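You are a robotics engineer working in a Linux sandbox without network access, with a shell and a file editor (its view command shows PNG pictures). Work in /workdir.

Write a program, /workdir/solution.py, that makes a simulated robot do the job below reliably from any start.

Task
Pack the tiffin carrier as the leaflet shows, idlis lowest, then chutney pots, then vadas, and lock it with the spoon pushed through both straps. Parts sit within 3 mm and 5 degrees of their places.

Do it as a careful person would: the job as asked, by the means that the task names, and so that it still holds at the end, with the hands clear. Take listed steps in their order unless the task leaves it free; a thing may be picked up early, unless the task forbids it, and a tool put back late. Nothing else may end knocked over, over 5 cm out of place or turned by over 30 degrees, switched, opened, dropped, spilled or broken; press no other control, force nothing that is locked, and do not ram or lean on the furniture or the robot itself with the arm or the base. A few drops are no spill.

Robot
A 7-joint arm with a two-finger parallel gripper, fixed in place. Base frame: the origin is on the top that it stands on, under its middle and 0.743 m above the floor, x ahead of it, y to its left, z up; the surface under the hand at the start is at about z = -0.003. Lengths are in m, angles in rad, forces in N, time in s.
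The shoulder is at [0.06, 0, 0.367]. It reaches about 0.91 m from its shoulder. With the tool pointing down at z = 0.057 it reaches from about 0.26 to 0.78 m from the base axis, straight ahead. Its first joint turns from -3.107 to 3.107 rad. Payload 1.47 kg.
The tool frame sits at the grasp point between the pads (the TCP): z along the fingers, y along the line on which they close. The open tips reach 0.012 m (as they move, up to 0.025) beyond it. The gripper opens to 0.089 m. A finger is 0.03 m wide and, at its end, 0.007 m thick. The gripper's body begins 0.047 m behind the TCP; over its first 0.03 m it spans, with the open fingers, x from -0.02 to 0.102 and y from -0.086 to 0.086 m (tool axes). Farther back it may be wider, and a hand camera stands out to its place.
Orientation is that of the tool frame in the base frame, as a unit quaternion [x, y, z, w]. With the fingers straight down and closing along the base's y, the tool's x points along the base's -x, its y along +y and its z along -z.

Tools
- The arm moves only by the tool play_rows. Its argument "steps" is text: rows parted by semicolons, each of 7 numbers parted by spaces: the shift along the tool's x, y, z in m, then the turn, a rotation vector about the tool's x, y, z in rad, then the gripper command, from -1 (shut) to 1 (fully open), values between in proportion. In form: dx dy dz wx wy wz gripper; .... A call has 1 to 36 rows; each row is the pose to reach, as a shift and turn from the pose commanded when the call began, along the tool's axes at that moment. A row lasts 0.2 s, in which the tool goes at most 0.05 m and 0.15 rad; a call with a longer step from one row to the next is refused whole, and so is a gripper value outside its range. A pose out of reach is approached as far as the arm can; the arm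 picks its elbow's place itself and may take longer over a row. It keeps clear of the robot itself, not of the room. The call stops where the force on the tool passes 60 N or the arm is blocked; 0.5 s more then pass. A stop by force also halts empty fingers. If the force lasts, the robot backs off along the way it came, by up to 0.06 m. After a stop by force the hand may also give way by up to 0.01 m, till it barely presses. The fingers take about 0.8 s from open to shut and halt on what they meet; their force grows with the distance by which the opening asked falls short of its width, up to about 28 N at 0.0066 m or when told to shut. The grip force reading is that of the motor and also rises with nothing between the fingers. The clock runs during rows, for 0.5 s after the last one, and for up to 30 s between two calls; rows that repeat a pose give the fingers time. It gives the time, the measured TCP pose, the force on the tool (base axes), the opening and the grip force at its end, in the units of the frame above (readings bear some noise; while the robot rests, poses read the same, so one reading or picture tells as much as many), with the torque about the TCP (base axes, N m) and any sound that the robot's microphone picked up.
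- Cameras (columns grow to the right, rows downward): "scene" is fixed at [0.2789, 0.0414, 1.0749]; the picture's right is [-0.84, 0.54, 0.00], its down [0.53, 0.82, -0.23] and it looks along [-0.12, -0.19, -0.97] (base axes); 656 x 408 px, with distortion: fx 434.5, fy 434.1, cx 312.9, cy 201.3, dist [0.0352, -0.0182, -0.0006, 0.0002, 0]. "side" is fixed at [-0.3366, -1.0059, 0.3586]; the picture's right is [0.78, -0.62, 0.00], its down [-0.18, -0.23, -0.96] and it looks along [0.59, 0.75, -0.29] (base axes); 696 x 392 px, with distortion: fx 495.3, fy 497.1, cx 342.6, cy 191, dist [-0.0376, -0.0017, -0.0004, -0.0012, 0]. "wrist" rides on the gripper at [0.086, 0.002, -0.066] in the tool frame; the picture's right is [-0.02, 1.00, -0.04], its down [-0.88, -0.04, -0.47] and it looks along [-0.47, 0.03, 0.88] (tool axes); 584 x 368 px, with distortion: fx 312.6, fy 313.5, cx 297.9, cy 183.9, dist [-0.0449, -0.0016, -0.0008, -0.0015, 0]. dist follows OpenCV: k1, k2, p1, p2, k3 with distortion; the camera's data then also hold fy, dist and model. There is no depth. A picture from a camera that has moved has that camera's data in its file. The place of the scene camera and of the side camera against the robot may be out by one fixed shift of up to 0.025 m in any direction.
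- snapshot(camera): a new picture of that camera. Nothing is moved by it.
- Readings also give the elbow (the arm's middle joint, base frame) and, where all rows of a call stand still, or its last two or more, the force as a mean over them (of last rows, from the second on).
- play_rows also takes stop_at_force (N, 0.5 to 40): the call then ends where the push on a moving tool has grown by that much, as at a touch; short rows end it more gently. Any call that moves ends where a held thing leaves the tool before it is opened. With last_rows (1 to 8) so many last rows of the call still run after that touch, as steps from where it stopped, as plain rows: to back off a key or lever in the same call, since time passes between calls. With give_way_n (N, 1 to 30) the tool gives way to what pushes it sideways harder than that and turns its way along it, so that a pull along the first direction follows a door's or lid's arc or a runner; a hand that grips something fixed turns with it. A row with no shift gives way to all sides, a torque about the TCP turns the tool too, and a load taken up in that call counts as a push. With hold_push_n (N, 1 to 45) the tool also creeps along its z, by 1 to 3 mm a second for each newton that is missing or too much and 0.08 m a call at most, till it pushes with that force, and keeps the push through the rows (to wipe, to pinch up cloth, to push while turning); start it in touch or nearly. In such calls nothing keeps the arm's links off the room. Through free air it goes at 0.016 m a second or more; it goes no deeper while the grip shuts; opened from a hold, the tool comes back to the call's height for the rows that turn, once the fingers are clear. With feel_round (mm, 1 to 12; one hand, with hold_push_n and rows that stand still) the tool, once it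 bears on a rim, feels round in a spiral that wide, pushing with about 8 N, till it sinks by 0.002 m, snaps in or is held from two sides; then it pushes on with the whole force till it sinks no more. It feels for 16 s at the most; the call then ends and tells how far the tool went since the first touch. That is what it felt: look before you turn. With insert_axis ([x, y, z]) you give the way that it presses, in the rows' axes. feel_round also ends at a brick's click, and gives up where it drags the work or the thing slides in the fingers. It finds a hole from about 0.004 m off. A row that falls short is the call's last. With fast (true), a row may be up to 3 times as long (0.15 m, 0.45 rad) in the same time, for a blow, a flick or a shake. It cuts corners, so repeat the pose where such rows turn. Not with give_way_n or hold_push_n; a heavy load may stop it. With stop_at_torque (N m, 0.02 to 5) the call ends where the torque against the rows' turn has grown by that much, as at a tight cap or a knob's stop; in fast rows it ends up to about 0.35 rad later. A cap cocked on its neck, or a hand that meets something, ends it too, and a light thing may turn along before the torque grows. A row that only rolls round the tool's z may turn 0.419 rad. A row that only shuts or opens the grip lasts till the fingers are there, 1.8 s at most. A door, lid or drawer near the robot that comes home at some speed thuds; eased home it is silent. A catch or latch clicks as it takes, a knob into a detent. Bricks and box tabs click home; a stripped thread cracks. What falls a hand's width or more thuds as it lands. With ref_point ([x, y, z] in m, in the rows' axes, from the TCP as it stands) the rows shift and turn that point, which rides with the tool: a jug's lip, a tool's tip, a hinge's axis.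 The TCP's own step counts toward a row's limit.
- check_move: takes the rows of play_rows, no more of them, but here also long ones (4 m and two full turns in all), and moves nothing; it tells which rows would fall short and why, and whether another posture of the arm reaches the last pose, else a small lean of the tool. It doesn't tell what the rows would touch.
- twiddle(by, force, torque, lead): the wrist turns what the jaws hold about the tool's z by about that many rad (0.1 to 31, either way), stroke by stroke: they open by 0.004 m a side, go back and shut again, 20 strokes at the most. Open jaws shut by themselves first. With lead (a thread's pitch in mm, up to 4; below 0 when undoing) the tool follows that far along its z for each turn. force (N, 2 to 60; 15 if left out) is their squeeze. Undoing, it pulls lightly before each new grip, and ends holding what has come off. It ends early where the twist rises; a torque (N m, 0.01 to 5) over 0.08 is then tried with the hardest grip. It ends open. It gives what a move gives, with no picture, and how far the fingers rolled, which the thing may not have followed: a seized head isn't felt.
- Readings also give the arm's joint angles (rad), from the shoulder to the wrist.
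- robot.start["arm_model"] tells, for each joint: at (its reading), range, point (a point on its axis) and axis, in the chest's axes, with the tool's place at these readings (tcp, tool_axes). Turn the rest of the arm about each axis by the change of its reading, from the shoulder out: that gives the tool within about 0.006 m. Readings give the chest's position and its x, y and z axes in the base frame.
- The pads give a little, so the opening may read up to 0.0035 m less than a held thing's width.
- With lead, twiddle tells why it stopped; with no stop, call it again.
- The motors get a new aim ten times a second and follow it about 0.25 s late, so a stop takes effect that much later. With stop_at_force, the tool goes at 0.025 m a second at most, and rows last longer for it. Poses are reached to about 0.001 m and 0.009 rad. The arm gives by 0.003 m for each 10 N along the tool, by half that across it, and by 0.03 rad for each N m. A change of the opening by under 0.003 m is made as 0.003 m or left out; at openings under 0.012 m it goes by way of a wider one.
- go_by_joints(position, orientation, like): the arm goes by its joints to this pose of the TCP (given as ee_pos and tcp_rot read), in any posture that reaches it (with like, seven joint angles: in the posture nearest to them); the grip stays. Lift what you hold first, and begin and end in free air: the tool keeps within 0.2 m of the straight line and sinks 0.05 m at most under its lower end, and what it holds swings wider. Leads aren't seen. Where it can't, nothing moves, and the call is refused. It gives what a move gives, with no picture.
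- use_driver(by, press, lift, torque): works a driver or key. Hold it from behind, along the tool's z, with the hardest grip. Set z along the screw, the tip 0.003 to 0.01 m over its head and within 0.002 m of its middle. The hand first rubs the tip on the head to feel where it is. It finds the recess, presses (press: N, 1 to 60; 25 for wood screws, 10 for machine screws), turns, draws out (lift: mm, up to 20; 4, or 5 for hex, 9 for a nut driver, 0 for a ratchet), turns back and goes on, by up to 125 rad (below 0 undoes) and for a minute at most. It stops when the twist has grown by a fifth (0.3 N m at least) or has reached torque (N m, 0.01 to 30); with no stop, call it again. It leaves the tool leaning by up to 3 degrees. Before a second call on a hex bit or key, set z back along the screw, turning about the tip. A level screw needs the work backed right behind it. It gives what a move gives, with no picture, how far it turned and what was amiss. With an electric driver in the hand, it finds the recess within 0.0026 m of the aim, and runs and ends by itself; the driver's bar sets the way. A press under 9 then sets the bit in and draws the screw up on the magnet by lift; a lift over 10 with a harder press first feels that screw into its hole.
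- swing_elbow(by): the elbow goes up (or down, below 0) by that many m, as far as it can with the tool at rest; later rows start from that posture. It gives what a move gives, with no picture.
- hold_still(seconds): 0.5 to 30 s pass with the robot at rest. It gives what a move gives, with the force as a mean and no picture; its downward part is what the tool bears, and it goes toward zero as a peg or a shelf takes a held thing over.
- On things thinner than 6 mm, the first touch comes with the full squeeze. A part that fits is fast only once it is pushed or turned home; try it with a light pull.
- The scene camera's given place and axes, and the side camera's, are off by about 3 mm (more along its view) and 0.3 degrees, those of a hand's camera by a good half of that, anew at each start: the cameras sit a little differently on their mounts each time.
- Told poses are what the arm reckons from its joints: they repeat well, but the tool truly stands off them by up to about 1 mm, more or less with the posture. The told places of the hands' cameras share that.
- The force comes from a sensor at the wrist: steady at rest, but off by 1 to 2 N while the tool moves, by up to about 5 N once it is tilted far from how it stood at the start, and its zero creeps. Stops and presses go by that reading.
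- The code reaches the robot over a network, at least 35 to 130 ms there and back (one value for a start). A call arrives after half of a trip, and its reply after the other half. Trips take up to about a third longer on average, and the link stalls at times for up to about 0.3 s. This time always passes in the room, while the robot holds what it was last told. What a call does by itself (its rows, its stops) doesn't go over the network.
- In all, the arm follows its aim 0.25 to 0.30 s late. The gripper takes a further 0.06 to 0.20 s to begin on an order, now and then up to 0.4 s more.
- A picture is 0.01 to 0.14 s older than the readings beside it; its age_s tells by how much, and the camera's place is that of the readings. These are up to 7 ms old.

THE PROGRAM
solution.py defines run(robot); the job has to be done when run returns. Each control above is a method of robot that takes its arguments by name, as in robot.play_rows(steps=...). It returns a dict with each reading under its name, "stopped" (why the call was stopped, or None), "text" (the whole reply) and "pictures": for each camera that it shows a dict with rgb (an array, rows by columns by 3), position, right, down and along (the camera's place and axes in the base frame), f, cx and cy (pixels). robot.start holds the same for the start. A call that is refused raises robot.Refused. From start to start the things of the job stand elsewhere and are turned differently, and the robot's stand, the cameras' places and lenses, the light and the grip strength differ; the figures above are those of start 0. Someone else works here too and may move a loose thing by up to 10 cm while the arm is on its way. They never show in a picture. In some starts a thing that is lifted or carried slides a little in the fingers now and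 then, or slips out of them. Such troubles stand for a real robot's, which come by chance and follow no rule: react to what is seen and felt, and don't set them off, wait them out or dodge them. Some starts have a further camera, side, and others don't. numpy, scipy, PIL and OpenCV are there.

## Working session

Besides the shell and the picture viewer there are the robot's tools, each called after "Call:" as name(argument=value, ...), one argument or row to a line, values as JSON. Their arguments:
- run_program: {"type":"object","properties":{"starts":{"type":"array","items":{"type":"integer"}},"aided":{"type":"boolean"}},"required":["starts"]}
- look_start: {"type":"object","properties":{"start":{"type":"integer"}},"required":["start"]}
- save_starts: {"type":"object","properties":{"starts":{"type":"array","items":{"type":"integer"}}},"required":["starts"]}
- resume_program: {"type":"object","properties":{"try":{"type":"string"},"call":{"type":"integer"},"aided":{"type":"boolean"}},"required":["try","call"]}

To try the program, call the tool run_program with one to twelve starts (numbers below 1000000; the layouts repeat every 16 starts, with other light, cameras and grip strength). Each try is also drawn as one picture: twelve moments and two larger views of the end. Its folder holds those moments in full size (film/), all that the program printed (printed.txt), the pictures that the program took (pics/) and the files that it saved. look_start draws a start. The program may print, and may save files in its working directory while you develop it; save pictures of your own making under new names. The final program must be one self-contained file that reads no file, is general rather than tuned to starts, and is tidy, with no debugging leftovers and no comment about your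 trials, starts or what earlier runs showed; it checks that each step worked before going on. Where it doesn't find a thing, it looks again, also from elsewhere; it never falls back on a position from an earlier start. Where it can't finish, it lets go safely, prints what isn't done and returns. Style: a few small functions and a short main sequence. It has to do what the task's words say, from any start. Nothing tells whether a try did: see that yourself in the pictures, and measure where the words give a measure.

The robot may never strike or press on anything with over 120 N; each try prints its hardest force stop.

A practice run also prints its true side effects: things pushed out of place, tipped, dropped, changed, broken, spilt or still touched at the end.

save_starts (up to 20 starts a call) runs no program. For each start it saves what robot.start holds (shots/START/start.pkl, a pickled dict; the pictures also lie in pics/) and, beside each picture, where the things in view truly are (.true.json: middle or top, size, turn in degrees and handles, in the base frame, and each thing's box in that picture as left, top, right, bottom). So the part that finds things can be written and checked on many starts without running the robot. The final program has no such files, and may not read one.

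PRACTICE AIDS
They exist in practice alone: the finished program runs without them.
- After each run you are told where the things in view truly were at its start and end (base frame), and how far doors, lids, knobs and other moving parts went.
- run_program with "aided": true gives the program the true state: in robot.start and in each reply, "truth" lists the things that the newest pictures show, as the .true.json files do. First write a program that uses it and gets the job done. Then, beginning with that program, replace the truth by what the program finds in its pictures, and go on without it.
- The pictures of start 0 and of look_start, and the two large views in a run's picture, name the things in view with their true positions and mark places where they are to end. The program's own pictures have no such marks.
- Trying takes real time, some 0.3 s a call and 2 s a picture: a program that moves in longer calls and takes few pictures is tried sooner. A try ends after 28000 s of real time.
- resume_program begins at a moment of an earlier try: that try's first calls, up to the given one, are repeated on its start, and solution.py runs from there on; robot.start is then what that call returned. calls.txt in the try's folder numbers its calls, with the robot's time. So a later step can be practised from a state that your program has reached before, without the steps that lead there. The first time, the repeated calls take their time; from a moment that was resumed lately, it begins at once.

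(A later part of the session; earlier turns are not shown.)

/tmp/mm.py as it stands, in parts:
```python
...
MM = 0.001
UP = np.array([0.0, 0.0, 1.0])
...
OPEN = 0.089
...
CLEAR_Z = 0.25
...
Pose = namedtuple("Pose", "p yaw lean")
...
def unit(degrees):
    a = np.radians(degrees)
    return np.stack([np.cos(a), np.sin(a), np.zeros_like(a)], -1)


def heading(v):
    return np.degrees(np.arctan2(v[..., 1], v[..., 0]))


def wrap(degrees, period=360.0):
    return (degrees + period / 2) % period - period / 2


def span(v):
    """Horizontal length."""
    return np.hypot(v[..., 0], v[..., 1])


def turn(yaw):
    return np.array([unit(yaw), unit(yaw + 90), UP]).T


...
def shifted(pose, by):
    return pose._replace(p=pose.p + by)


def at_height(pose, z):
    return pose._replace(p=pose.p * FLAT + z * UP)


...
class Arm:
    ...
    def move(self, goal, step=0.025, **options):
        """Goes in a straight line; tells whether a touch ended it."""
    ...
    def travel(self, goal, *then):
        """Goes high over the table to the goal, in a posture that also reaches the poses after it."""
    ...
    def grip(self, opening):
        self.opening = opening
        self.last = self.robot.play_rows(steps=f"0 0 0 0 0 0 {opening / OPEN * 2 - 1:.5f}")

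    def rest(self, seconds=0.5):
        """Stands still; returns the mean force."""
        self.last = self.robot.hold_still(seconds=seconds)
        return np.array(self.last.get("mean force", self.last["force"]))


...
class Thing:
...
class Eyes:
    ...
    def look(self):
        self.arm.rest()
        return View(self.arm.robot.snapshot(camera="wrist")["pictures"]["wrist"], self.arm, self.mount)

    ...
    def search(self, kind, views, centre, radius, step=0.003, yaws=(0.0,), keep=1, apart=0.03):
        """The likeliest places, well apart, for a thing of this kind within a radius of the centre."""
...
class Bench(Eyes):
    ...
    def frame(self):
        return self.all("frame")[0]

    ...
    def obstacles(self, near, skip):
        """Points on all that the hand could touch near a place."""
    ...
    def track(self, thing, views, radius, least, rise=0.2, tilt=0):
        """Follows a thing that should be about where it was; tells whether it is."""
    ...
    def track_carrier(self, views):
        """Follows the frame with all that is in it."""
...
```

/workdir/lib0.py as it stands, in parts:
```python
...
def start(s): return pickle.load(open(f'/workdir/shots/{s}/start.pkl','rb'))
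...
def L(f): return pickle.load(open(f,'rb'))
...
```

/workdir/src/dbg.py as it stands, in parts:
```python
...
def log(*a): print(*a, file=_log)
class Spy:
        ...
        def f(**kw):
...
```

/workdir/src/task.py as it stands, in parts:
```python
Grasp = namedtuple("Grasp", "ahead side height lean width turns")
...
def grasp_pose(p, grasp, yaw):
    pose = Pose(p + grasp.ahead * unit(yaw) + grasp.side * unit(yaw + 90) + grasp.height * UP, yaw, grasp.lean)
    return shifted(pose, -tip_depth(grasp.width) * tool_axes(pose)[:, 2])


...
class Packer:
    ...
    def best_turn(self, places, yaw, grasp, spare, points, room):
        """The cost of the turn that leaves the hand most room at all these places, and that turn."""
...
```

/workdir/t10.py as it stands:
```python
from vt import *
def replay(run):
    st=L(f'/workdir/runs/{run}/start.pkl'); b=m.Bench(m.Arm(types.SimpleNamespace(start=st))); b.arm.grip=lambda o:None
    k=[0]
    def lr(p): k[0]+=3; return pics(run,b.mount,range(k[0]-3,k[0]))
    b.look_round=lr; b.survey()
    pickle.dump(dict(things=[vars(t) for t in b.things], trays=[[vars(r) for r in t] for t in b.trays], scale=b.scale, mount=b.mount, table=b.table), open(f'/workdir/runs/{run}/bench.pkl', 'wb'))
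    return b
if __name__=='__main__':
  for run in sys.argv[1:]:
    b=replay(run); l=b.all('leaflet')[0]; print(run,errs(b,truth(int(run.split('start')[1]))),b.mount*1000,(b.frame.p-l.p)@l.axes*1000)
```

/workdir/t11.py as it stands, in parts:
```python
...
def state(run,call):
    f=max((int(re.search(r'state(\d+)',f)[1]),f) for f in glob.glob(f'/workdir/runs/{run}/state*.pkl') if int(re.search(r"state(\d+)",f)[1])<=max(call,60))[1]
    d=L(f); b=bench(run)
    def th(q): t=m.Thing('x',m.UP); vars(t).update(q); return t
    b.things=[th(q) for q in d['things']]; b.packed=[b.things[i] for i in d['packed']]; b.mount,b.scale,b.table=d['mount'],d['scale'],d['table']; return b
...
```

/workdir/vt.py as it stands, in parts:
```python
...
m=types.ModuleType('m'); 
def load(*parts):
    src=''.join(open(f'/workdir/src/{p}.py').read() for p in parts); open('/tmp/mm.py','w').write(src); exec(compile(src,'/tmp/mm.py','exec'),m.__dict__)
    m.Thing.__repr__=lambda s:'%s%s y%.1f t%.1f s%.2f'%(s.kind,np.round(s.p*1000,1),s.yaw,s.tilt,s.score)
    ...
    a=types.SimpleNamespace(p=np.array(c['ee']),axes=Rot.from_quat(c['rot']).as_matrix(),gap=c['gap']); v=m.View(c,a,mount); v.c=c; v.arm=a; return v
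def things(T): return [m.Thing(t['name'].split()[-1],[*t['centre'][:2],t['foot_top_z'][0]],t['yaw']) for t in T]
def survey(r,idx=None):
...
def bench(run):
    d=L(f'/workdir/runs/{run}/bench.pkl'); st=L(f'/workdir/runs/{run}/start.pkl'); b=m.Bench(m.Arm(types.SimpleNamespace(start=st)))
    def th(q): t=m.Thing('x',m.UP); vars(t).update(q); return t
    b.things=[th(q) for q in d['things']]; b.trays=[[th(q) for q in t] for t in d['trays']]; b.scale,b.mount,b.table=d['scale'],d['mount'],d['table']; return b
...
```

```bash
cd /workdir && n=$(grep -B2 "TROUBLE the idli" runs/019_start13/log.txt | grep -o "#[0-9]*" | tr -d '#'); ./lg 019_start13 $((n-24)) $n | sed -E 's/ q \[.*\]//; s/ M \[[^]]*\]//; s/ y-?[0-9.]+ l.*F/ F/' | cut -c1-110; cat > sq <<'E'
#!/usr/bin/env python3
import sys,glob,re
for d in sorted(glob.glob(f'/workdir/runs/{sys.argv[1]}*'),key=lambda s:int(s.split('start')[1])):
    out=[]
    for seg in open(d+'/log.txt').read().split('\nPLAN ')[1:]:
        if seg[:4] in('idli','vada'):
            g=np=[float(x) for x in re.search(r' c\S+ \[(.*?)\]',seg)[1].split()]; G=[(float(a),float(b)) for a,b in re.findall(r'hold.* g([\d.]+)/([\d.]+)',seg)]; A=[float(b) for b in re.findall(r' g[\d.]+/([\d.]+)',seg)]
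            H=[i for i,x in enumerate(G) if x[1]>2.2]
            if H: out.append('%s%d:%+.1f/%.1f'%(seg[0],H[0]-1,G[H[0]][0]-g[4]*1000,max(A)))
    print(d.split('start')[1]+':',' '.join(out))
E
chmod +x sq; ./sq 019
```

```text
 #86 go_b t165 [713.1 89.3 330.2] F [-0.1, 0.2, -0.2] g88.9/0.1 
 #87 check_move every row is in reach
 #88 play 9 t167 [713.8 88.3 123.3] F [0.4, 0.4, 0.1] g88.9/0.0 
 #89 hold t168 [712.8 88.2 122.6] F [0.28, 0.09, -0.21] g88.9/0.2 
 #90 snap s018
track idli[720.8 90. -6.4] y-0.0 t0.0 s0.73 by [-0.8 0.7 0. ] ERR [ 0.8 -0. -2.4] tilt0
 #91 play 1 t170 [712.9 88.2 122.6] F [0.28, 0.08, -0.19] g54.7/0.1 
 #92 play 1 t171 [712.4 89.4 122.5] F [0.4, 0.1, -0.4] g54.7/0.1 
 #93 play 14 stop_at=4 t174 [712.6 89.4 52.9] F [0.4, 0.1, 0.1] g54.7/0.0 
 #94 hold t175 [712.4 89.4 53. ] F [0.29, 0.06, -0.06] g54.7/0.0 
 #95 snap s019
track idli[721. 89.8 -6.3] y-0.0 t0.0 s0.62 by [ 0.2 -0.2 0.1] ERR [ 1. -0.2 -2.3] tilt0
 #96 play 1 t176 [712.5 89.4 52.9] F [0.3, 0.0, -0.1] g54.7/0.0 
 #97 play 11 stop_at=4 t179 [712.5 88.6 22.6] F [0.5, -0.1, -0.1] g54.7/0.2 
 #98 play 1 t180 [712.6 88.6 22.9] F [0.28, 0.0, 0.0] g40.3/1.2 
 #99 hold t181 [712.6 88.6 22.9] F [0.34, 0.0, 0.17] g40.3/0.8 
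 #100 play 1 t182 [712.6 88.6 22.8] F [0.31, 0.03, -0.07] g44.5/0.0 
 #101 play 1 t183 [712.7 88.7 22.9] F [0.24, 0.03, 0.06] g39.9/2.0 
 #102 hold t184 [712.6 88.7 22.9] F [0.31, 0.06, 0.2] g39.9/1.3 
 #103 play 1 t186 [712.6 88.7 22.9] F [0.32, 0.01, -0.03] g42.9/0.0 
 #104 play 1 t187 [712.7 88.7 23.1] F [0.24, -0.01, 0.06] g39.5/5.3 
 #105 hold t188 [712.7 88.7 23.1] F [0.26, -0.02, 0.18] g47.5/0.2 
 #106 play 1 t190 [712.7 88.8 23. ] F [0.28, 0.02, -0.1] g42.9/0.1 
 #107 play 1 t190 [712.8 88.8 23.2] F [0.26, -0.01, 0.08] g39.1/9.2 
 #108 hold t192 [712.5 88.8 22.9] F [0.27, -0.08, 0.04] g39.1/5.3 
 #109 hold t193 [712.8 88.9 22.9] F [0.3, -0.06, -0.09] g38.4/0.5 
 #110 snap s020
track idli[721.2 88.9 -6.3] y-0.0 t0.0 s0.52 by [ 0.2 -0.9 0. ] ERR [ 0.2 -0.1 -2.3] tilt0
TROUBLE the idli is not between the fingers
0: i2:-0.4/2.7 i3:-0.7/11.2 i2:-0.7/3.6 i3:-0.7/3.4 v2:-0.6/4.6 v3:-2.1/3.9 v2:-0.6/4.3
1: i3:-2.2/2.5 i4:-2.2/4.5 i4:-1.8/2.9 i4:-3.0/2.7 v3:-2.0/4.0 v1:+0.4/3.3 v2:+0.0/3.2
2: i3:-2.4/19.3 i6:-3.7/22.0 i4:-3.7/18.8 i5:-4.7/3.4 v1:-0.4/2.8 v3:-2.4/3.1 v2:-0.7/4.6
3: i3:-1.1/14.0 i2:-1.1/3.6 i2:-0.7/3.6 i2:-0.7/3.0 v1:+0.4/3.9 v2:-1.0/2.5 v1:-0.2/2.4
4: i2:-0.9/14.6 i2:-0.9/3.7 i2:-0.9/9.8 i2:-1.4/3.3 v2:-0.6/3.0 v1:+0.0/3.3 v1:+0.5/3.3
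7: i3:-0.8/9.0 i2:-0.8/3.7 i3:-0.8/10.0 i3:-1.2/18.5 v2:-1.0/3.3 v2:-1.4/2.7 v2:-0.3/4.1
9: i3:-2.2/10.6 i4:-2.2/3.3 i5:-2.5/5.2 i3:-2.2/3.7 v4:-3.2/4.5 v2:-1.5/4.2 v3:-1.2/3.6
13: i4:-2.1/9.2 i6:-4.3/11.9 i7:-5.1/22.6 i3:-2.1/4.3 i2:-1.3/2.3 v3:-2.8/4.0 v2:-0.9/3.4 v2:-1.6/3.8
```

```bash
cd /workdir && cat > sq2 <<'E'
#!/usr/bin/env python3
import sys,glob,re
for a in sys.argv[1:]:
  for d in glob.glob(f'/workdir/runs/{a}'):
    for seg in open(d+'/log.txt').read().split('\nPLAN ')[1:]:
        if seg[:4] in('idli',):
            g=[float(x) for x in re.search(r' c\S+ \[(.*?)\]',seg)[1].split()]
            S=re.findall(r'#(\d+) (\w)\w+ .* g([\d.]+/[\d.]+)',seg); k=next(i for i,s in enumerate(S) if float(s[2].split('/')[0])<g[4]*1000+2)
            print(a[-7:],'#'+S[k][0],'w%.1f a%.0f h%.1f l%.0f'%(g[4]*1000,g[0]*1000,g[2]*1000,g[3]),' '.join(s[1]+s[2] for s in S[k:-5]))
E
chmod +x sq2; ./sq2 019_start2 019_start13 019_start7
```

```text
_start2 #87 w44.6 a6 h5.9 l6 p43.9/0.3 h43.9/0.6 p47.9/0.0 p41.9/19.3 h43.2/0.5 p45.9/0.0 p42.2/3.3 h42.2/2.5 h42.2/2.6 p42.2/3.4 p42.2/2.1 g42.2/3.1 p42.2/2.6 h42.2/2.4 p42.2/2.7 p42.2/2.3 h42.2/2.5 p42.2/2.7 p42.2/3.2 p46.9/0.0
_start2 #130 w44.6 a6 h5.9 l6 p43.9/1.1 h43.9/0.6 p47.9/0.1 p40.9/22.0 h42.9/0.0 p46.9/0.0 p41.3/13.5 h41.6/1.6 p45.5/0.1 p41.6/2.2 h41.6/2.1 p44.6/0.1 p41.3/9.7 h41.3/2.2 p43.9/0.1 p40.9/4.9 h40.9/4.8 h40.9/4.6 p40.9/4.8 p40.9/4.7 g40.9/4.6 p40.9/3.9 h40.9/4.4 p40.9/4.5 p40.9/4.5 h40.9/4.3 p40.9/4.0 p40.9/4.6 p45.2/0.0
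_start2 #182 w44.6 a-6 h5.3 l0 p43.9/0.6 h43.9/0.7 p47.9/0.1 p40.9/18.8 h42.2/0.1 p46.5/0.1 p41.9/1.3 h41.9/0.8 p45.5/0.1 p40.9/2.8 h40.9/3.1 h40.9/2.9 p40.9/2.9 p40.9/2.9 g40.9/2.4 p40.9/3.3 h40.9/3.4 p40.9/3.4 p40.9/3.5 h40.9/2.7 p40.9/3.7 p40.9/3.2 p45.9/0.2
_start2 #228 w44.6 a6 h7.4 l20 p43.6/0.3 h43.6/0.4 p47.5/0.0 p42.9/0.5 h42.9/0.4 p46.9/0.1 p41.3/0.0 h41.3/0.0 p45.2/0.1 p40.9/1.1 h40.9/0.2 p43.6/0.1 p39.9/3.2 h39.9/2.4 h39.9/3.0 p39.9/2.5 p39.9/3.4 g39.9/2.8 p39.9/3.3 h39.9/2.9 p39.9/2.5 p39.9/3.0 h39.9/3.0 p39.9/2.6 p39.9/3.1 p44.9/0.0
start13 #98 w41.2 a6 h5.5 l6 p40.3/1.2 h40.3/0.8 p44.5/0.0 p39.9/2.0 h39.9/1.3 p42.9/0.0 p39.5/5.3 h47.5/0.2 p42.9/0.1 p39.1/9.2 h39.1/5.3 h38.4/0.5 p43.7/0.0 h43.7/0.0 p43.7/0.0 p43.7/0.0 p88.5/0.1 p88.5/0.1 g88.5/0.1
start13 #141 w41.2 a6 h5.5 l6 p40.3/0.0 h40.3/0.0 p44.5/0.0 p39.5/0.0 h39.5/0.0 p43.7/0.0 p38.0/0.5 h38.0/1.2 p42.2/0.1 p38.0/1.4 h38.0/1.4 p40.3/0.0 p36.9/11.9 h37.2/2.0 p39.5/0.0 p36.9/4.8 h36.9/4.4 h36.9/4.9 p36.9/4.2 p36.9/4.2 g36.9/4.5 p36.9/4.3 h36.9/4.3 p36.9/4.6 p36.9/4.6 h36.9/4.0 p36.9/4.4 p36.9/4.6 p42.2/0.0
start13 #193 w41.2 a6 h5.5 l6 p40.3/0.5 h40.3/0.4 p44.1/0.1 p38.8/0.0 h38.8/0.3 p42.9/0.0 p38.4/1.1 h38.4/1.8 p42.6/0.0 p39.5/0.0 h37.6/2.0 p40.7/0.0 p38.8/0.0 h36.9/2.1 p40.3/0.1 p35.3/22.6 h36.9/1.2 p40.3/0.1 p36.1/3.6 h36.1/3.9 h36.1/3.8 p36.1/4.1 p36.1/3.9 g36.1/3.7 p36.1/4.1 h36.1/3.7 p36.1/4.0 p36.1/3.6 h36.1/4.0 p36.1/3.9 p36.1/3.6 p41.0/0.1
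start13 #248 w41.2 a6 h5.5 l6 p40.7/0.0 h40.7/0.0 p44.8/0.1 p39.5/1.1 h39.5/1.2 p43.7/0.1 p39.1/4.2 h39.1/4.0 h39.1/3.7 p39.1/3.7 p39.1/4.1 g39.1/3.7 p39.1/3.7 h39.1/3.5 p39.1/3.7 p39.1/3.6 h39.1/3.7 p39.1/4.3 p39.1/3.7 p43.7/0.2
start13 #291 w41.2 a6 h5.5 l6 p40.3/1.2 h40.3/0.9 p44.1/0.2 p39.9/1.5 h39.9/2.3 h39.9/1.1 p39.9/1.9 p39.9/1.0 g39.9/1.3 p39.9/1.8 h39.9/1.4 p39.9/1.9 p39.9/0.6 h39.9/1.8 p39.9/1.5 p39.9/1.7 p44.8/0.0
_start7 #87 w40.6 a6 h5.5 l6 p40.2/0.3 h40.2/0.2 p44.1/0.1 p39.4/9.0 h48.0/0.1 p42.1/0.1 p39.8/3.0 h39.8/3.0 h39.8/2.9 p39.8/2.6 p39.8/3.0 g39.8/2.8 p39.8/3.0 h39.8/3.3 p39.8/2.7 p39.8/3.2 h39.8/2.9 p39.8/3.3 p39.8/3.2 p44.5/0.1
_start7 #130 w40.6 a6 h5.5 l6 p40.6/1.2 h40.6/0.5 p44.1/0.1 p39.8/3.1 h39.8/3.6 h39.8/3.2 p39.8/2.8 p39.8/3.2 g39.8/3.5 p39.8/3.2 h39.8/3.4 p39.8/3.3 p39.8/3.1 h39.8/2.7 p39.8/3.7 p39.8/3.0 p44.5/0.0
_start7 #170 w40.6 a6 h5.5 l6 p40.2/0.0 h40.2/0.0 p44.1/0.1 p39.4/10.0 h47.6/1.5 p42.5/0.1 p39.8/1.8 h39.8/2.4 h39.8/2.3 p39.8/2.1 p39.8/3.0 g39.8/1.9 p39.8/1.8 h39.8/2.6 p39.8/2.2 p39.8/2.0 h39.8/2.6 p39.8/2.1 p39.8/2.6 p44.5/0.0
_start7 #213 w40.6 a0 h6.3 l-14 p39.8/0.1 h39.8/0.1 p43.7/0.1 p39.4/1.2 h39.4/1.1 p42.9/0.1 p37.8/18.5 h39.4/3.1 h38.6/2.3 p38.6/2.7 p38.6/2.7 g38.6/2.1 p38.6/2.7 h38.6/3.0 p38.6/2.5 p38.6/2.4 h38.6/2.8 p38.6/2.6 p38.6/2.6 p43.7/0.0
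```

```bash
cd /workdir && W=130 ./lg 019_start13 | grep -E "PLAN idli|stopped|RESULT idli" | head -14; ./lg 019_start13 304 312 | sed -E 's/ q \[.*\]//; s/ y-?[0-9.]+ l.*F/ F/' | grep -v track | cut -c1-170; grep -n -i -E "broken|dent|crack" runs/019_start13/*.txt | head -3; sed -n 105p runs/019_start13/calls.txt | cut -c1-200
```

```text
PLAN idli[721.6 89.3 -6.4] y-0.0 t0.0 s0.80 c0.9 [0.006 0. 0.0055 6. 0.0412] [185. 0.014 210. 0. ]
PLAN idli[721.7 88.5 -6.4] y0.0 t0.0 s0.74 c0.9 [0.006 0. 0.0055 6. 0.0412] [180. 0.014 210. 0. ]
RESULT idli seen [ 2.7 -0.3 -0. ] 2.7 TRUE [ 2.3 0.7 -0.8] 2.5 tilt0
PLAN idli[632.7 34.4 -6.4] y-0.0 t0.0 s0.79 c5.8 [0.006 0. 0.0055 6. 0.0412] [195. 0.014 335. 0.01 ]
 #196 play 1 t311 [624.4 33.7 22.6] y-164.8 l6.1 r0.0 F [0.2, -0.27, 0.74] g38.8/0.0 q [ 0. 0.8 0. 1.9 0. 0.3 -0.2] stopped in row
 #202 play 1 t320 [624.6 33.7 22.8] y-164.8 l6.1 r0.1 F [0.21, -0.25, 0.06] g39.5/0.0 q [ 0. 0.8 0. 1.9 0. 0.3 -0.2] stopped in ro
 #205 play 1 t324 [624.7 33.7 23. ] y-164.8 l6.1 r0.1 F [0.2, -0.25, 0.14] g38.8/0.0 q [ 0. 0.8 0. 1.9 0. 0.3 -0.2] stopped in row
RESULT idli seen [ 1.6 -1.8 0. ] 2.4 TRUE [-0.7 -0.7 -0.8] 1.3 tilt1
PLAN idli[674.3 213.5 -6.4] y-0.0 t0.0 s0.81 c7.2 [0.006 0. 0.0055 6. 0.0412] [260. 0.014 30. 0.014]
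RESULT idli seen [ 0.2 -5.6 -0. ] 5.6 TRUE [-5.3 -3.7 -0.8] 6.5 tilt0
PLAN idli[722.7 240.5 -6.4] y-0.0 t0.0 s0.82 c6.9 [0.006 0. 0.0055 6. 0.0412] [255. 0.014 150. 0.014]
RESULT idli seen [ 5.3 -3. 0. ] 6.1 TRUE [ 4.7 -1.3 -0.8] 5.0 tilt0
 #304 snap s045
 #305 play 1 t470 [390.6 -40.7 220. ] F [0.0, -0.4, 0.1] M [0.07, 0.0, 0.0] g39.9/1.9 
 #306 play 17 stop_at=4 t477 [391.3 -41.8 54.4] F [0.2, -0.3, 0.2] M [0.05, 0.03, 0.0] g39.9/0.6 
 #307 hold t478 [391.5 -41.8 54.3] F [0.15, -0.29, 0.14] M [0.03, 0.03, 0.0] g39.9/1.8 
 #308 snap s046
 #309 play 1 t479 [389.8 -38.1 54.6] F [0.3, -0.5, 0.2] M [0.1, 0.05, -0.01] g39.9/1.5 
 #310 play 6 stop_at=3 t481 [389.8 -38.6 44.7] F [0.0, -0.8, 1.3] M [0.09, 0.07, -0.01] g39.9/1.7 stopped in row 6: the force on the tool changed by as much as was asked
 #311 play 1 t482 [389.8 -38.6 44.7] F [0.15, -0.37, 0.09] M [0.09, 0.01, -0.02] g44.8/0.0 
 #312 hold t483 [389.8 -38.6 44.7] F [0.19, -0.33, 0.09] M [0.05, 0.01, -0.01] g44.8/0.0 
105 188.1 s hold_still
```

```bash
cd /workdir && cat > src/exp.py <<'E'


def run(robot):
    arm = Arm(robot); w = .0446
    for d in (0, .5, 1, 1.25, 1.5, 1.75, 2, 1.5, 1, 2.25, 2.5, 1.5, 2.75, 3, 1.5, 1):
        arm.grip(w + .01); arm.grip(w - d * MM); s = [arm.last]
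        for k in range(2): arm.rest(); s.append(arm.last)
        print(d, *['%.1f/%.1f' % (o['finger_gap'] * 1000, o['finger_force']) for o in s], (s[0]['stopped'] or '')[:40])
E
./mk task.py exp.py
```

```text
(no output)
```

Call:
resume_program(
  try="019_start2",
  call=86,
)

```text
start 2: the program ran to its end; ended at 200 s after 64 calls; force stops 0; side effects: the hand isn't clear of tiffin idli2; picture: runs/022_start2/film.png
truly, at the start (base frame, m): tiffin frame middle [0.315, -0.267, 0.092], turned 104.0 degrees; tiffin tin middle [0.229, 0.056, 0.028], turned -62.0 degrees; tiffin tin middle [0.408, -0.076, 0.028], turned -132.0 degrees; tiffin tin middle [0.376, 0.063, 0.028], turned -75.0 degrees; tiffin lid middle [0.242, -0.087, 0.018], turned 130.0 degrees; idli middle [0.466, -0.363, 0.015], turned -125.0 degrees; idli middle [0.522, -0.436, 0.015], turned -130.0 degrees; idli middle [0.531, -0.502, 0.015], turned -10.0 degrees; idli middle [0.583, -0.536, 0.015], turned -160.0 degrees; chutney pot middle [0.469, -0.498, 0.02], turned -10.0 degrees; chutney pot middle [0.367, -0.514, 0.02], turned 51.0 degrees; chutney pot middle [0.425, -0.424, 0.02], turned 104.0 degrees; vada middle [0.336, -0.444, 0.015], turned 136.0 degrees; vada middle [0.408, -0.594, 0.015], turned -164.0 degrees; vada middle [0.499, -0.555, 0.015], turned 173.0 degrees; tiffin handle middle [0.257, -0.654, 0.026], turned -93.0 degrees
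truly, at the end (base frame, m): tiffin frame middle [0.315, -0.267, 0.092], turned 104.0 degrees; tiffin tin middle [0.229, 0.056, 0.028], turned -62.0 degrees; tiffin tin middle [0.314, -0.266, 0.028], turned -170.0 degrees; tiffin tin middle [0.376, 0.063, 0.028], turned -75.0 degrees; tiffin lid middle [0.242, -0.087, 0.018], turned 130.0 degrees; idli middle [0.466, -0.363, 0.015], turned -125.0 degrees; idli middle [0.523, -0.437, 0.015], turned -130.0 degrees; idli middle [0.531, -0.502, 0.015], turned -10.0 degrees; idli middle [0.583, -0.536, 0.015], turned -160.0 degrees; chutney pot middle [0.469, -0.498, 0.02], turned -10.0 degrees; chutney pot middle [0.367, -0.514, 0.02], turned 51.0 degrees; chutney pot middle [0.425, -0.424, 0.02], turned 104.0 degrees; vada middle [0.336, -0.444, 0.015], turned 136.0 degrees; vada middle [0.408, -0.594, 0.015], turned -165.0 degrees; vada middle [0.499, -0.555, 0.015], turned 173.0 degrees; tiffin handle middle [0.257, -0.654, 0.026], turned -93.0 degrees
0 44.9/0.1 44.9/0.0 44.9/0.0 
0.5 43.9/0.4 43.9/0.4 43.9/0.0 
1 43.9/0.5 43.9/0.3 43.9/0.2 
1.25 43.6/0.4 43.6/0.8 43.6/0.9 
1.5 43.6/0.6 43.6/0.9 43.6/0.9 
1.75 43.2/1.1 43.2/0.9 43.2/0.8 
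2 42.2/10.6 43.2/2.1 43.2/1.4 
1.5 43.2/0.6 43.2/1.3 43.2/0.6 
1 43.6/0.3 43.6/0.5 43.6/0.5 
2.25 43.2/1.3 43.2/1.6 43.2/1.1 
2.5 42.9/1.8 42.9/2.4 42.9/2.1 
1.5 43.2/0.8 43.2/1.3 43.2/1.0 
2.75 42.2/12.0 51.5/0.0 42.2/1.7 
3 42.2/2.6 42.2/2.1 42.2/2.4 
1.5 43.2/0.3 43.2/0.3 43.2/0.1 
1 43.9/0.0 43.9/0.0 43.9/0.1
```

```bash
cd /workdir && cat > src/exp.py <<'E'


def run(robot):
    arm = Arm(robot); w = .04
    for mode in (0, 1):
        out = []
        for d in np.arange(2, 20, .5):
            arm.grip(w + d * MM + .01); arm.grip(w + d * MM); arm.rest(2)
            o = robot.play_rows(steps="%.4f 0 0 0 0 0 %.5f" % (mode * .002 * (-1) ** int(d * 2), w / OPEN * 2 - 1)); s = [o]
            for k in range(2): arm.rest(); s.append(arm.last)
            out.append('%g:' % d + ','.join('%.1f' % (o['finger_gap'] * 1000 - 40) + ('/%.0f' % o['finger_force'] if o['finger_force'] > 1 else '') for o in s))
        print(mode, ' '.join(out), file=open('log.txt', 'a'))
    print(list(robot.snapshot(camera='wrist')))
E
./mk task.py exp.py
```

```text
(no output)
```

Call:
resume_program(
  try="019_start2",
  call=3,
)

```text
start 2: the program ran to its end; ended at 599 s after 433 calls; force stops 0; side effects: none; picture: runs/023_start2/film.png
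truly, at the start (base frame, m): tiffin frame middle [0.315, -0.267, 0.092], turned 104.0 degrees; tiffin tin middle [0.229, 0.056, 0.028], turned -62.0 degrees; tiffin tin middle [0.408, -0.076, 0.028], turned -132.0 degrees; tiffin tin middle [0.376, 0.063, 0.028], turned -75.0 degrees; tiffin lid middle [0.242, -0.087, 0.018], turned 130.0 degrees; idli middle [0.466, -0.363, 0.015], turned -125.0 degrees; idli middle [0.522, -0.436, 0.015], turned -130.0 degrees; idli middle [0.531, -0.502, 0.015], turned -10.0 degrees; idli middle [0.583, -0.536, 0.015], turned -160.0 degrees; chutney pot middle [0.469, -0.498, 0.02], turned -10.0 degrees; chutney pot middle [0.367, -0.514, 0.02], turned 51.0 degrees; chutney pot middle [0.425, -0.424, 0.02], turned 104.0 degrees; vada middle [0.336, -0.444, 0.015], turned 136.0 degrees; vada middle [0.408, -0.594, 0.015], turned -164.0 degrees; vada middle [0.499, -0.555, 0.015], turned 173.0 degrees; tiffin handle middle [0.257, -0.654, 0.026], turned -93.0 degrees
truly, at the end (base frame, m): tiffin frame middle [0.315, -0.267, 0.092], turned 104.0 degrees; tiffin tin middle [0.229, 0.056, 0.028], turned -62.0 degrees; tiffin tin middle [0.408, -0.076, 0.028], turned -132.0 degrees; tiffin tin middle [0.376, 0.063, 0.028], turned -75.0 degrees; tiffin lid middle [0.242, -0.087, 0.018], turned 130.0 degrees; idli middle [0.466, -0.363, 0.015], turned -125.0 degrees; idli middle [0.522, -0.436, 0.015], turned -130.0 degrees; idli middle [0.531, -0.502, 0.015], turned -10.0 degrees; idli middle [0.583, -0.536, 0.015], turned -160.0 degrees; chutney pot middle [0.469, -0.498, 0.02], turned -10.0 degrees; chutney pot middle [0.367, -0.514, 0.02], turned 51.0 degrees; chutney pot middle [0.425, -0.424, 0.02], turned 104.0 degrees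; vada middle [0.336, -0.444, 0.015], turned 136.0 degrees; vada middle [0.408, -0.594, 0.015], turned -164.0 degrees; vada middle [0.499, -0.555, 0.015], turned 173.0 degrees; tiffin handle middle [0.257, -0.654, 0.026], turned -93.0 degrees
['stopped', 'text', 'taken', 'pictures']
```

```bash
cd /workdir && cat runs/023*/log.txt
```

```text
0 2:-1.1,-1.1,-1.1 2.5:-0.1,-0.1,-0.1 3:-0.1,-0.1,-0.1 3.5:-0.1,-0.1,-0.1 4:-0.1,-0.1,-0.1 4.5:-0.1,-0.1,-0.1 5:-0.1,-0.1,-0.1 5.5:-0.1,-0.1,-0.1 6:-0.1,-0.1,-0.1 6.5:-0.1,-0.1,-0.1 7:-0.1,-0.1,-0.1 7.5:-0.1,-0.1,-0.1 8:-0.1,-0.1,-0.1 8.5:-0.1,-0.1,-0.1 9:-0.1,-0.1,-0.1 9.5:-0.1,-0.1,-0.1 10:-0.1,-0.1,-0.1 10.5:-0.1,-0.1,-0.1 11:-0.1,-0.1,-0.1 11.5:-0.1,-0.1,-0.1 12:-0.1,-0.1,-0.1 12.5:-0.1,-0.1,-0.1 13:-0.1,-0.1,-0.1 13.5:-0.1,-0.1,-0.1 14:-0.1,-0.1,-0.1 14.5:-0.1,-0.1,-0.1 15:-0.1,-0.1,-0.1 15.5:-0.1,-0.1,-0.1 16:-0.1,-0.1,-0.1 16.5:-0.1,-0.1,-0.1 17:-0.1,-0.1,-0.1 17.5:-0.1,-0.1,-0.1 18:-0.1,-0.1,-0.1 18.5:-0.1,-0.1,-0.1 19:-0.1,-0.1,-0.1 19.5:-0.1,-0.1,-0.1
1 2:-0.7,-0.7,-0.7 2.5:-0.7,-0.7,-0.7 3:-0.1,-0.1,-0.1 3.5:-0.1,-0.1,-0.1 4:-0.1,-0.1,-0.1 4.5:-0.1,-0.1,-0.1 5:-0.1,-0.1,-0.1 5.5:-0.1,-0.1,-0.1 6:-0.1,-0.1,-0.1 6.5:-0.1,-0.1,-0.1 7:-0.1,-0.1,-0.1 7.5:-0.1,-0.1,-0.1 8:-0.1,-0.1,-0.1 8.5:-0.1,-0.1,-0.1 9:-0.1,-0.1,-0.1 9.5:-0.1,-0.1,-0.1 10:-0.1,-0.1,-0.1 10.5:-0.1,-0.1,-0.1 11:-0.1,-0.1,-0.1 11.5:-0.1,-0.1,-0.1 12:-0.1,-0.1,-0.1 12.5:-0.1,-0.1,-0.1 13:-0.1,-0.1,-0.1 13.5:-0.1,-0.1,-0.1 14:-0.1,-0.1,-0.1 14.5:-0.1,-0.1,-0.1 15:-0.1,-0.1,-0.1 15.5:-0.1,-0.1,-0.1 16:-0.1,-0.1,-0.1 16.5:-0.1,-0.1,-0.1 17:-0.1,-0.1,-0.1 17.5:-0.1,-0.1,-0.1 18:-0.1,-0.1,-0.1 18.5:-0.1,-0.1,-0.1 19:-0.1,-0.1,-0.1 19.5:-0.1,-0.1,-0.1
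```

```bash
cd /workdir && cat > src/exp.py <<'E'


def run(robot):
    arm = Arm(robot); w = .0446
    def gap():
        o = robot.snapshot(camera='wrist'); im = np.float32(o['pictures']['wrist']['rgb'])
        return o, im
    import pickle
    R = []
    for d in (2, 2.75, 2.25, 2.5, 3, 2, 2.75, 3.25, 2.1, 2.9, 2.4, 2.6):
        arm.grip(w + .01); arm.grip(w - d * MM); a = arm.last
        S = [gap() for k in range(14 if a['finger_force'] > 5 else 3)]
        arm.rest(); b = arm.last
        R.append((d, [(o['taken'], o['pictures']['wrist'].get('age_s'), np.uint8(im[200:])) for o, im in S]))
        print(d, *['%.2f %.1f/%.1f' % (o['time_s'], o['finger_gap'] * 1000, o['finger_force']) for o in (a, b)], a['force'], a['moment'])
        if a['finger_force'] > 5: print(a['text'][-250:], file=open('log.txt', 'a'))
    pickle.dump(R, open('r.pkl', 'wb'))
E
./mk task.py exp.py
```

```text
(no output)
```

Call:
resume_program(
  try="019_start2",
  call=86,
)

```text
start 2: the program ran to its end; ended at 173 s after 94 calls; force stops 0; side effects: tiffin idli1 is still touched; picture: runs/024_start2/film.png
truly, at the start (base frame, m): tiffin frame middle [0.315, -0.267, 0.092], turned 104.0 degrees; tiffin tin middle [0.229, 0.056, 0.028], turned -62.0 degrees; tiffin tin middle [0.408, -0.076, 0.028], turned -132.0 degrees; tiffin tin middle [0.376, 0.063, 0.028], turned -75.0 degrees; tiffin lid middle [0.242, -0.087, 0.018], turned 130.0 degrees; idli middle [0.466, -0.363, 0.015], turned -125.0 degrees; idli middle [0.522, -0.436, 0.015], turned -130.0 degrees; idli middle [0.531, -0.502, 0.015], turned -10.0 degrees; idli middle [0.583, -0.536, 0.015], turned -160.0 degrees; chutney pot middle [0.469, -0.498, 0.02], turned -10.0 degrees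; chutney pot middle [0.367, -0.514, 0.02], turned 51.0 degrees; chutney pot middle [0.425, -0.424, 0.02], turned 104.0 degrees; vada middle [0.336, -0.444, 0.015], turned 136.0 degrees; vada middle [0.408, -0.594, 0.015], turned -164.0 degrees; vada middle [0.499, -0.555, 0.015], turned 173.0 degrees; tiffin handle middle [0.257, -0.654, 0.026], turned -93.0 degrees
truly, at the end (base frame, m): tiffin frame middle [0.315, -0.267, 0.092], turned 104.0 degrees; tiffin tin middle [0.229, 0.056, 0.028], turned -62.0 degrees; tiffin tin middle [0.314, -0.266, 0.028], turned -170.0 degrees; tiffin tin middle [0.376, 0.063, 0.028], turned -75.0 degrees; tiffin lid middle [0.242, -0.087, 0.018], turned 130.0 degrees; idli middle [0.466, -0.363, 0.015], turned -125.0 degrees; idli middle [0.523, -0.436, 0.015], turned -130.0 degrees; idli middle [0.531, -0.502, 0.015], turned -10.0 degrees; idli middle [0.583, -0.536, 0.015], turned -160.0 degrees; chutney pot middle [0.469, -0.498, 0.02], turned -10.0 degrees; chutney pot middle [0.367, -0.514, 0.02], turned 51.0 degrees; chutney pot middle [0.425, -0.424, 0.02], turned 104.0 degrees; vada middle [0.336, -0.444, 0.015], turned 136.0 degrees; vada middle [0.408, -0.594, 0.015], turned -165.0 degrees; vada middle [0.499, -0.555, 0.015], turned 173.0 degrees; tiffin handle middle [0.257, -0.654, 0.026], turned -93.0 degrees
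2 130.40 41.9/15.9 132.70 42.2/2.1 [-0.4, -0.3, 0.7] [0.07, -0.06, 0.01]
2.75 134.90 41.6/12.6 137.40 42.9/1.4 [-0.4, 0.0, 0.7] [0.02, -0.04, 0.0]
2.25 139.40 42.9/0.3 140.70 42.9/0.9 [-0.3, -0.1, 0.6] [0.01, -0.04, 0.0]
2.5 143.00 42.2/1.7 144.30 42.2/2.1 [-0.6, -0.4, 0.9] [0.06, -0.08, 0.01]
3 146.30 42.2/2.6 147.70 42.2/2.5 [-0.4, -0.4, 0.6] [0.05, -0.06, 0.01]
2 149.70 42.9/1.2 151.10 42.9/1.5 [-0.4, -0.1, 0.5] [0.01, -0.05, 0.0]
2.75 153.50 42.2/1.8 154.80 42.2/1.6 [-0.4, -0.1, 0.5] [0.03, -0.05, 0.01]
3.25 157.10 42.2/2.2 158.40 42.2/2.6 [-0.7, -0.2, 0.7] [0.04, -0.08, 0.01]
2.1 160.80 42.9/1.3 162.20 42.9/1.1 [-0.5, -0.2, 0.6] [0.02, -0.07, 0.0]
2.9 164.60 42.2/2.2 165.90 42.2/1.8 [-0.3, -0.1, 0.6] [0.01, -0.05, 0.0]
2.4 168.20 42.9/0.9 169.50 42.9/1.3 [-0.4, -0.2, 0.1] [0.04, -0.06, 0.0]
2.6 171.90 42.2/1.9 173.30 42.2/1.6 [-0.5, -0.5, 0.3] [0.07, -0.08, 0.0]
```

```bash
cd /workdir && python3 - <<'E'
import pickle,numpy as np,cv2
R=pickle.load(open('runs/024_start2/r.pkl','rb'))
print(R[0][1][0][0])
ref=np.float32(R[4][1][-1][2]).mean(2)
def sh(im,x0,x1):
    a=np.float32(im).mean(2); r=cv2.matchTemplate(a[125:165,x0-25:x1+25],ref[130:160,x0:x1],cv2.TM_CCOEFF_NORMED); y,x=np.unravel_index(r.argmax(),r.shape); x=np.clip(x,1,49); l,c,rr=r[y,x-1:x+2]
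    return x-25+(l-rr)/(2*(l-2*c+rr))
for d,S in R[:4]: print(d,' '.join('%.1f'%((sh(im,390,450)-sh(im,150,210))/2.9) for t,a,im in S))
E
```

```text
2 -1.7 -2.4 -3.0 1.3 3.1 3.0 3.0 3.1 3.0 3.1 3.1 3.1 1.2 0.7
2.75 -2.5 -2.5 6.9 11.9 11.8 9.0 0.4 0.4 0.3 0.3 0.3 0.3 0.3 0.3
2.25 0.7 0.7 0.7
2.5 0.3 0.2 0.2
```

```bash
cd /workdir
cat >> src/dbg.py <<'E'
def load_state(robot, path):
    d = pickle.load(open('/workdir/runs/' + path, 'rb')); robot.start.setdefault('arm_model', d['model']); k = Packer(robot); b = k.bench
    def th(q): t = Thing('x', UP); vars(t).update(q); return t
    b.things = [th(q) for q in d['things']]; b.trays = [[th(q) for q in t] for t in d['trays']]; b.scale, b.mount, b.table = d['scale'], d['mount'], d['table']
    for i in d['packed']: b.load(b.things[i]) if hasattr(b, 'load') else b.packed.append(b.things[i])
    k.hold = d['hold']; k.arm.opening = 0 if k.hold else OPEN
    return k
E
cat > src/exp.py <<'E'


def run(robot):
    k = load_state(robot, '019_start0/state240.pkl'); arm, bench = k.arm, k.bench
    def inspect():
        poses = [at_height(Pose(bench.frame.p + 0.061 * unit(yaw), yaw, 18), CLEAR_Z) for yaw in np.arange(0, 360, 15.)]
        arm.travel(min(poses, key=arm.strain)); v = bench.look(); bench.track_carrier([v])
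        for t in bench.packed[1:]: bench.track(t, [v], .008, .5)
    inspect()
    for t, F, gap in zip(bench.packed[1:], (1, 2, 3, 1.5), (0, 0, 0, .014)):
        g = Grasp(0, 0, 20 * bench.scale, 0, gap, np.arange(0, 360, 10.)); c, by = k.best_turn([t.p], 0, g, 0, bench.obstacles(t.p, t), .003)
        pose = grasp_pose(t.p, g, by); arm.grip(gap); arm.travel(shifted(pose, .2 * UP), pose); arm.move(shifted(pose, .004 * UP), .01, stop_at_force=3)
        f0 = arm.rest(); out = []
        for i in range(12):
            arm.move(shifted(arm.pose, -MM * UP)); f = arm.rest() - f0; out.append('%.1f:%.1f' % ((arm.p - pose.p)[2] * 1000, f[2]))
            if f[2] > F: break
        d = unit(heading(t.p - bench.frame.p)) * .003
        arm.move(shifted(arm.pose, d), .001); log('DRAG', c, out, d * 1000, arm.rest() - f0)
        arm.move(at_height(arm.pose, CLEAR_Z), .01)
    arm.grip(OPEN); inspect()
    for F in (.6, 1, 1.5):
        for st in (.001, .003):
            log('FREE', F, st, [arm.move(shifted(arm.pose, s * unit(a)), st, stop_at_force=F) for a in (0, 60, 120) for s in (.03, -.03)])
E
ls runs/019_start0/ | grep state | tr '\n' ' '
```

```text
state113.pkl state157.pkl state198.pkl state241.pkl state284.pkl state320.pkl state356.pkl state37.pkl state392.pkl state436.pkl state476.pkl state520.pkl state562.pkl state598.pkl state634.pkl state659.pkl state72.pkl 
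```

```bash
cd /workdir && sed -i 's/state240/state241/' src/exp.py && ./mk task.py exp.py dbg.py
```

```text
(no output)
```

Call:
resume_program(
  try="019_start0",
  call=241,
  aided=true,
)

```text
start 0: the program ran to its end; ended at 644 s after 127 calls; force stops 0; side effects: none; picture: runs/025_start0/film.png
truly, at the start (base frame, m): tiffin frame middle [0.207, -0.243, 0.09], turned 92.0 degrees; tiffin tin middle [0.211, -0.036, 0.025], turned 81.0 degrees; tiffin tin middle [0.359, -0.068, 0.025], turned 123.0 degrees; tiffin tin middle [0.236, 0.112, 0.025], turned 77.0 degrees; tiffin lid middle [0.391, 0.086, 0.016], turned -177.0 degrees; idli middle [0.349, -0.362, 0.007], turned 166.0 degrees; idli middle [0.176, -0.411, 0.012], turned -160.0 degrees; idli middle [0.126, -0.527, 0.012], turned -76.0 degrees; idli middle [0.274, -0.607, 0.012], turned -150.0 degrees; chutney pot middle [0.299, -0.531, 0.017], turned -64.0 degrees; chutney pot middle [0.236, -0.675, 0.017], turned -174.0 degrees; chutney pot middle [0.17, -0.63, 0.017], turned -138.0 degrees; vada middle [0.242, -0.453, 0.012], turned 174.0 degrees; vada middle [0.215, -0.548, 0.012], turned 16.0 degrees; vada middle [0.104, -0.608, 0.012], turned 32.0 degrees; tiffin handle middle [0.084, -0.494, 0.027], turned 67.0 degrees
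truly, at the end (base frame, m): tiffin frame middle [0.209, -0.242, 0.09], turned 92.0 degrees; tiffin tin middle [0.211, -0.037, 0.025], turned 80.0 degrees; tiffin tin middle [0.208, -0.242, 0.026], turned 75.0 degrees; tiffin tin middle [0.236, 0.112, 0.025], turned 77.0 degrees; tiffin lid middle [0.391, 0.085, 0.016], turned -177.0 degrees; idli middle [0.237, -0.268, 0.018], turned 158.0 degrees; idli middle [0.235, -0.213, 0.018], turned -3.0 degrees; idli middle [0.18, -0.22, 0.018], turned -58.0 degrees; idli middle [0.184, -0.27, 0.018], turned 135.0 degrees; chutney pot middle [0.299, -0.531, 0.017], turned -64.0 degrees; chutney pot middle [0.236, -0.675, 0.017], turned -174.0 degrees; chutney pot middle [0.17, -0.63, 0.017], turned -138.0 degrees; vada middle [0.242, -0.453, 0.012], turned 174.0 degrees; vada middle [0.215, -0.548, 0.012], turned 16.0 degrees; vada middle [0.104, -0.608, 0.012], turned 32.0 degrees; tiffin handle middle [0.084, -0.494, 0.027], turned 67.0 degrees
```

```bash
cd /workdir && ./lg 025 | grep -v "stopped in"
```

```text
track frame[ 207.1 -243.5 -4. ] y-88.3 t0.0 s0.28 by [-0.8 -1.2 0. ] ERR [ 0.1 -0.5 -1. ] tilt0 dyaw-0.3
track tin[ 207.9 -242.1 1. ] y-48.4 t0.0 s0.48 by [0.9 1.6 0.1] ERR [-0.1 -0.1 -0. ] tilt0
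track idli[ 236. -267.8 6.8] y-8.8 t0.0 s0.49 by [ 3.4 -0.2 -0. ] ERR [-0. -0.8 -0.2] tilt0
track idli[ 234. -213.7 6.7] y157.6 t0.0 s0.58 by [2.6 2.3 0. ] ERR [-0. 0.3 -0.3] tilt0
track idli[ 179.1 -220.4 6.8] y20.7 t0.0 s0.55 by [ 1. 2.7 -0. ] ERR [-0.9 -0.4 -0.2] tilt0
track idli[ 184.6 -269.4 6.8] y-77.7 t0.0 s0.60 by [ 0.6 0.5 -0. ] ERR [-0.4 -0.4 -0.2] tilt0
DRAG 0.04019810367036935 ['3.0:0.2', '1.9:0.2', '0.8:0.0', '0.5:2.5'] [ 2.2971 -1.9296 0. ] [-0.87 0.4 3.7 ]
DRAG 1.4873894199883904 ['3.4:0.1', '2.4:0.3', '1.4:0.2', '0.5:1.1', '0.3:3.6'] [2.0079 2.2289 0. ] [-0.68 -0.4 4.26]
DRAG 0.1017930937253037 ['3.6:0.1', '2.5:0.0', '1.8:0.1', '0.5:1.0', '0.3:3.6'] [-2.3132 1.9102 0. ] [ 0.86 -0.28 3.39]
DRAG 1.2459796470319713 ['3.5:0.2', '2.3:0.0', '1.1:0.1', '0.5:1.8'] [-1.966 -2.266 0. ] [-0.41 0.31 0.83]
track frame[ 208.6 -242.6 -4. ] y-88.4 t0.0 s0.30 by [1.5 0.9 0. ] ERR [-0.4 -0.6 -1. ] tilt0 dyaw-0.4
track tin[ 208.2 -241.9 1.1] y-48.5 t0.0 s0.49 by [-1.2 -0.7 0. ] ERR [0.2 0.1 0.1] tilt0
track idli[ 237. -268.2 6.8] y-8.9 t0.0 s0.51 by [-0.5 -1.3 0. ] ERR [-0. -0.2 -0.2] tilt0
track idli[ 235.1 -212.7 6.7] y157.5 t0.0 s0.55 by [-0.4 0.1 0. ] ERR [ 0.1 0.3 -0.3] tilt0
track idli[ 179.1 -220. 6.8] y20.6 t0.0 s0.52 by [-1.5 -0.6 -0. ] ERR [-0.9 -0. -0.2] tilt0
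track idli[ 183.9 -270.3 6.8] y-77.8 t0.0 s0.62 by [-2.2 -1.8 -0. ] ERR [-0.1 -0.3 -0.2] tilt0
FREE 0.6 0.001 [True, True, False, False, True, False]
FREE 0.6 0.003 [True, False, True, True, False, True]
FREE 1 0.001 [False, False, False, False, False, False]
FREE 1 0.003 [False, False, False, True, False, False]
FREE 1.5 0.001 [False, False, False, False, False, False]
FREE 1.5 0.003 [False, False, False, False, False, False]
cpu 0.718006533
```

```bash
cd /workdir && cat > t12.py <<'E'
from vt import *
# true food positions in frame coords (nominal mm) minus nearest place, per snapshot where they changed
run,kind=sys.argv[1:3]; b=bench(run); last=None
import t11; yaw0=t11.state(run,60).frame.yaw
for f in sorted(glob.glob(f'/workdir/runs/{run}/s[0-9]*.pkl')):
    c=L(f); T=c['truth'] or []; fr=[q for q in T if 'frame' in q['name']]
    if not fr: continue
    fr=fr[0]; s=fr['size'][2]/175; A=m.turn(yaw0+m.wrap(fr['yaw']-yaw0,180)); o=np.array([*fr['centre'][:2],fr['foot_top_z'][0]])
    P=[r*m.unit(a) for r,a in ([(33,a) for a in (45,135,225,315)] if kind=='idli' else [(31,a) for a in (30,150,270)])]; out={}
    for q in T:
        if kind in q['name']:
            p=(np.array([*q['centre'][:2],q['foot_top_z'][0]])-o)@A
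            if m.span(p)<.06 and p[2]<.16:
                k=np.argmin([m.span(p-x*s) for x in P]); out[k]=tuple(np.round((p-P[k]*s-m.UP*s*{'idli':10,'pot':50,'vada':90}[kind])*1000).astype(int).tolist())
    if out and (not last or len(out)!=len(last) or max(np.abs(np.subtract(out[k],last.get(k,(99,99,99)))).max() for k in out)>1):
        R=Rot.from_quat(c['rot']).as_matrix(); print(c['call'],'hand %d'%m.wrap(m.heading(R[:,1])-90-yaw0),*[out[k] for k in sorted(out)]); last=out
E
for s in 7 0 13; do python3 t12.py 019_start$s idli | head -12; echo; done;  ./lg 019_start7 186 194 | sed -E 's/ q \[.*\]//' | grep -v track | cut -c1-170
```

```text
107 hand -150 (1, 1, 12)
116 hand -150 (1, 1, 0)
147 hand -24 (1, 1, 0) (1, 0, 22)
156 hand -24 (1, 1, 0) (0, 2, 0)
190 hand 34 (1, 1, 0) (0, 2, 0) (0, 0, 25)
199 hand 34 (1, 1, 0) (0, 2, 0) (4, -2, 0)
233 hand -39 (1, 1, 0) (0, 2, 0) (4, -2, 0) (1, 0, 25)
242 hand -39 (1, 1, 0) (0, 2, 0) (4, -2, 0) (1, 0, 0)

104 hand -149 (0, 0, 11)
113 hand -149 (-1, 0, -1)
148 hand -34 (-1, 0, -1) (0, 1, 11)
157 hand -34 (-1, 0, -1) (-1, 1, -1)
189 hand -140 (-1, 0, -1) (-1, 1, -1) (0, 0, 25)
198 hand -140 (-1, 0, -1) (-2, 2, -1) (3, -3, -1)
232 hand 145 (-1, 0, -1) (-2, 2, -1) (3, -3, -1) (0, 1, 25)
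241 hand 145 (-1, 0, -1) (-2, 2, -1) (3, -3, -1) (0, 1, -1)

170 hand -149 (2, 0, 11)
179 hand -149 (-1, 2, -1)
225 hand -24 (-1, 2, -1) (0, 4, 21)
234 hand -25 (-1, 2, -1) (1, -1, -1)
268 hand 29 (-1, 2, -1) (1, -1, -1) (1, -1, 25)
277 hand 29 (-1, 2, -1) (0, 2, -1) (3, -6, -1)
308 hand 150 (-1, 2, -1) (0, 2, -1) (3, -6, -1) (2, 1, 25)
317 hand 150 (-1, 2, -1) (0, 2, -1) (3, -6, -1) (2, 5, -1)
994 hand -179 (1, 3, -1) (1, 3, -1) (4, -5, -1) (3, 6, -1)

 #186 snap s030
 #187 play 1 t265 [ 504.8 -192.4 224.1] y-129.1 l5.9 r0.0 F [0.1, -0.2, -0.1] M [0.03, 0.02, 0.0] g39.8/2.2 
 #188 play 17 stop_at=4 t272 [ 504.9 -191.5 59.9] y-129.1 l5.9 r0.0 F [0.0, -0.1, 0.0] M [0.02, -0.03, 0.01] g39.8/2.0 
 #189 hold t273 [ 504.8 -191.6 60.1] y-129.1 l5.9 r0.0 F [0.04, -0.13, -0.01] M [0.02, -0.03, 0.01] g39.8/2.6 
 #190 snap s031
 #191 play 1 t274 [ 505.6 -192.1 60. ] y-129.1 l5.9 r0.0 F [-0.1, 0.0, -0.2] M [0.0, -0.03, 0.0] g39.8/2.1 
 #192 play 6 stop_at=3 t276 [ 505. -192.5 48.7] y-129.1 l5.9 r0.0 F [-0.3, -0.3, 0.4] M [0.07, -0.04, 0.0] g39.8/2.6 
 #193 play 1 t277 [ 505.1 -192.6 48.8] y-129.1 l5.9 r0.0 F [-0.28, -0.33, 0.08] M [0.03, -0.04, 0.0] g44.5/0.0 
 #194 hold t278 [ 505. -192.5 48.7] y-129.1 l5.9 r0.0 F [-0.25, -0.34, 0.13] M [0.05, -0.06, 0.0] g44.5/0.0 
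```

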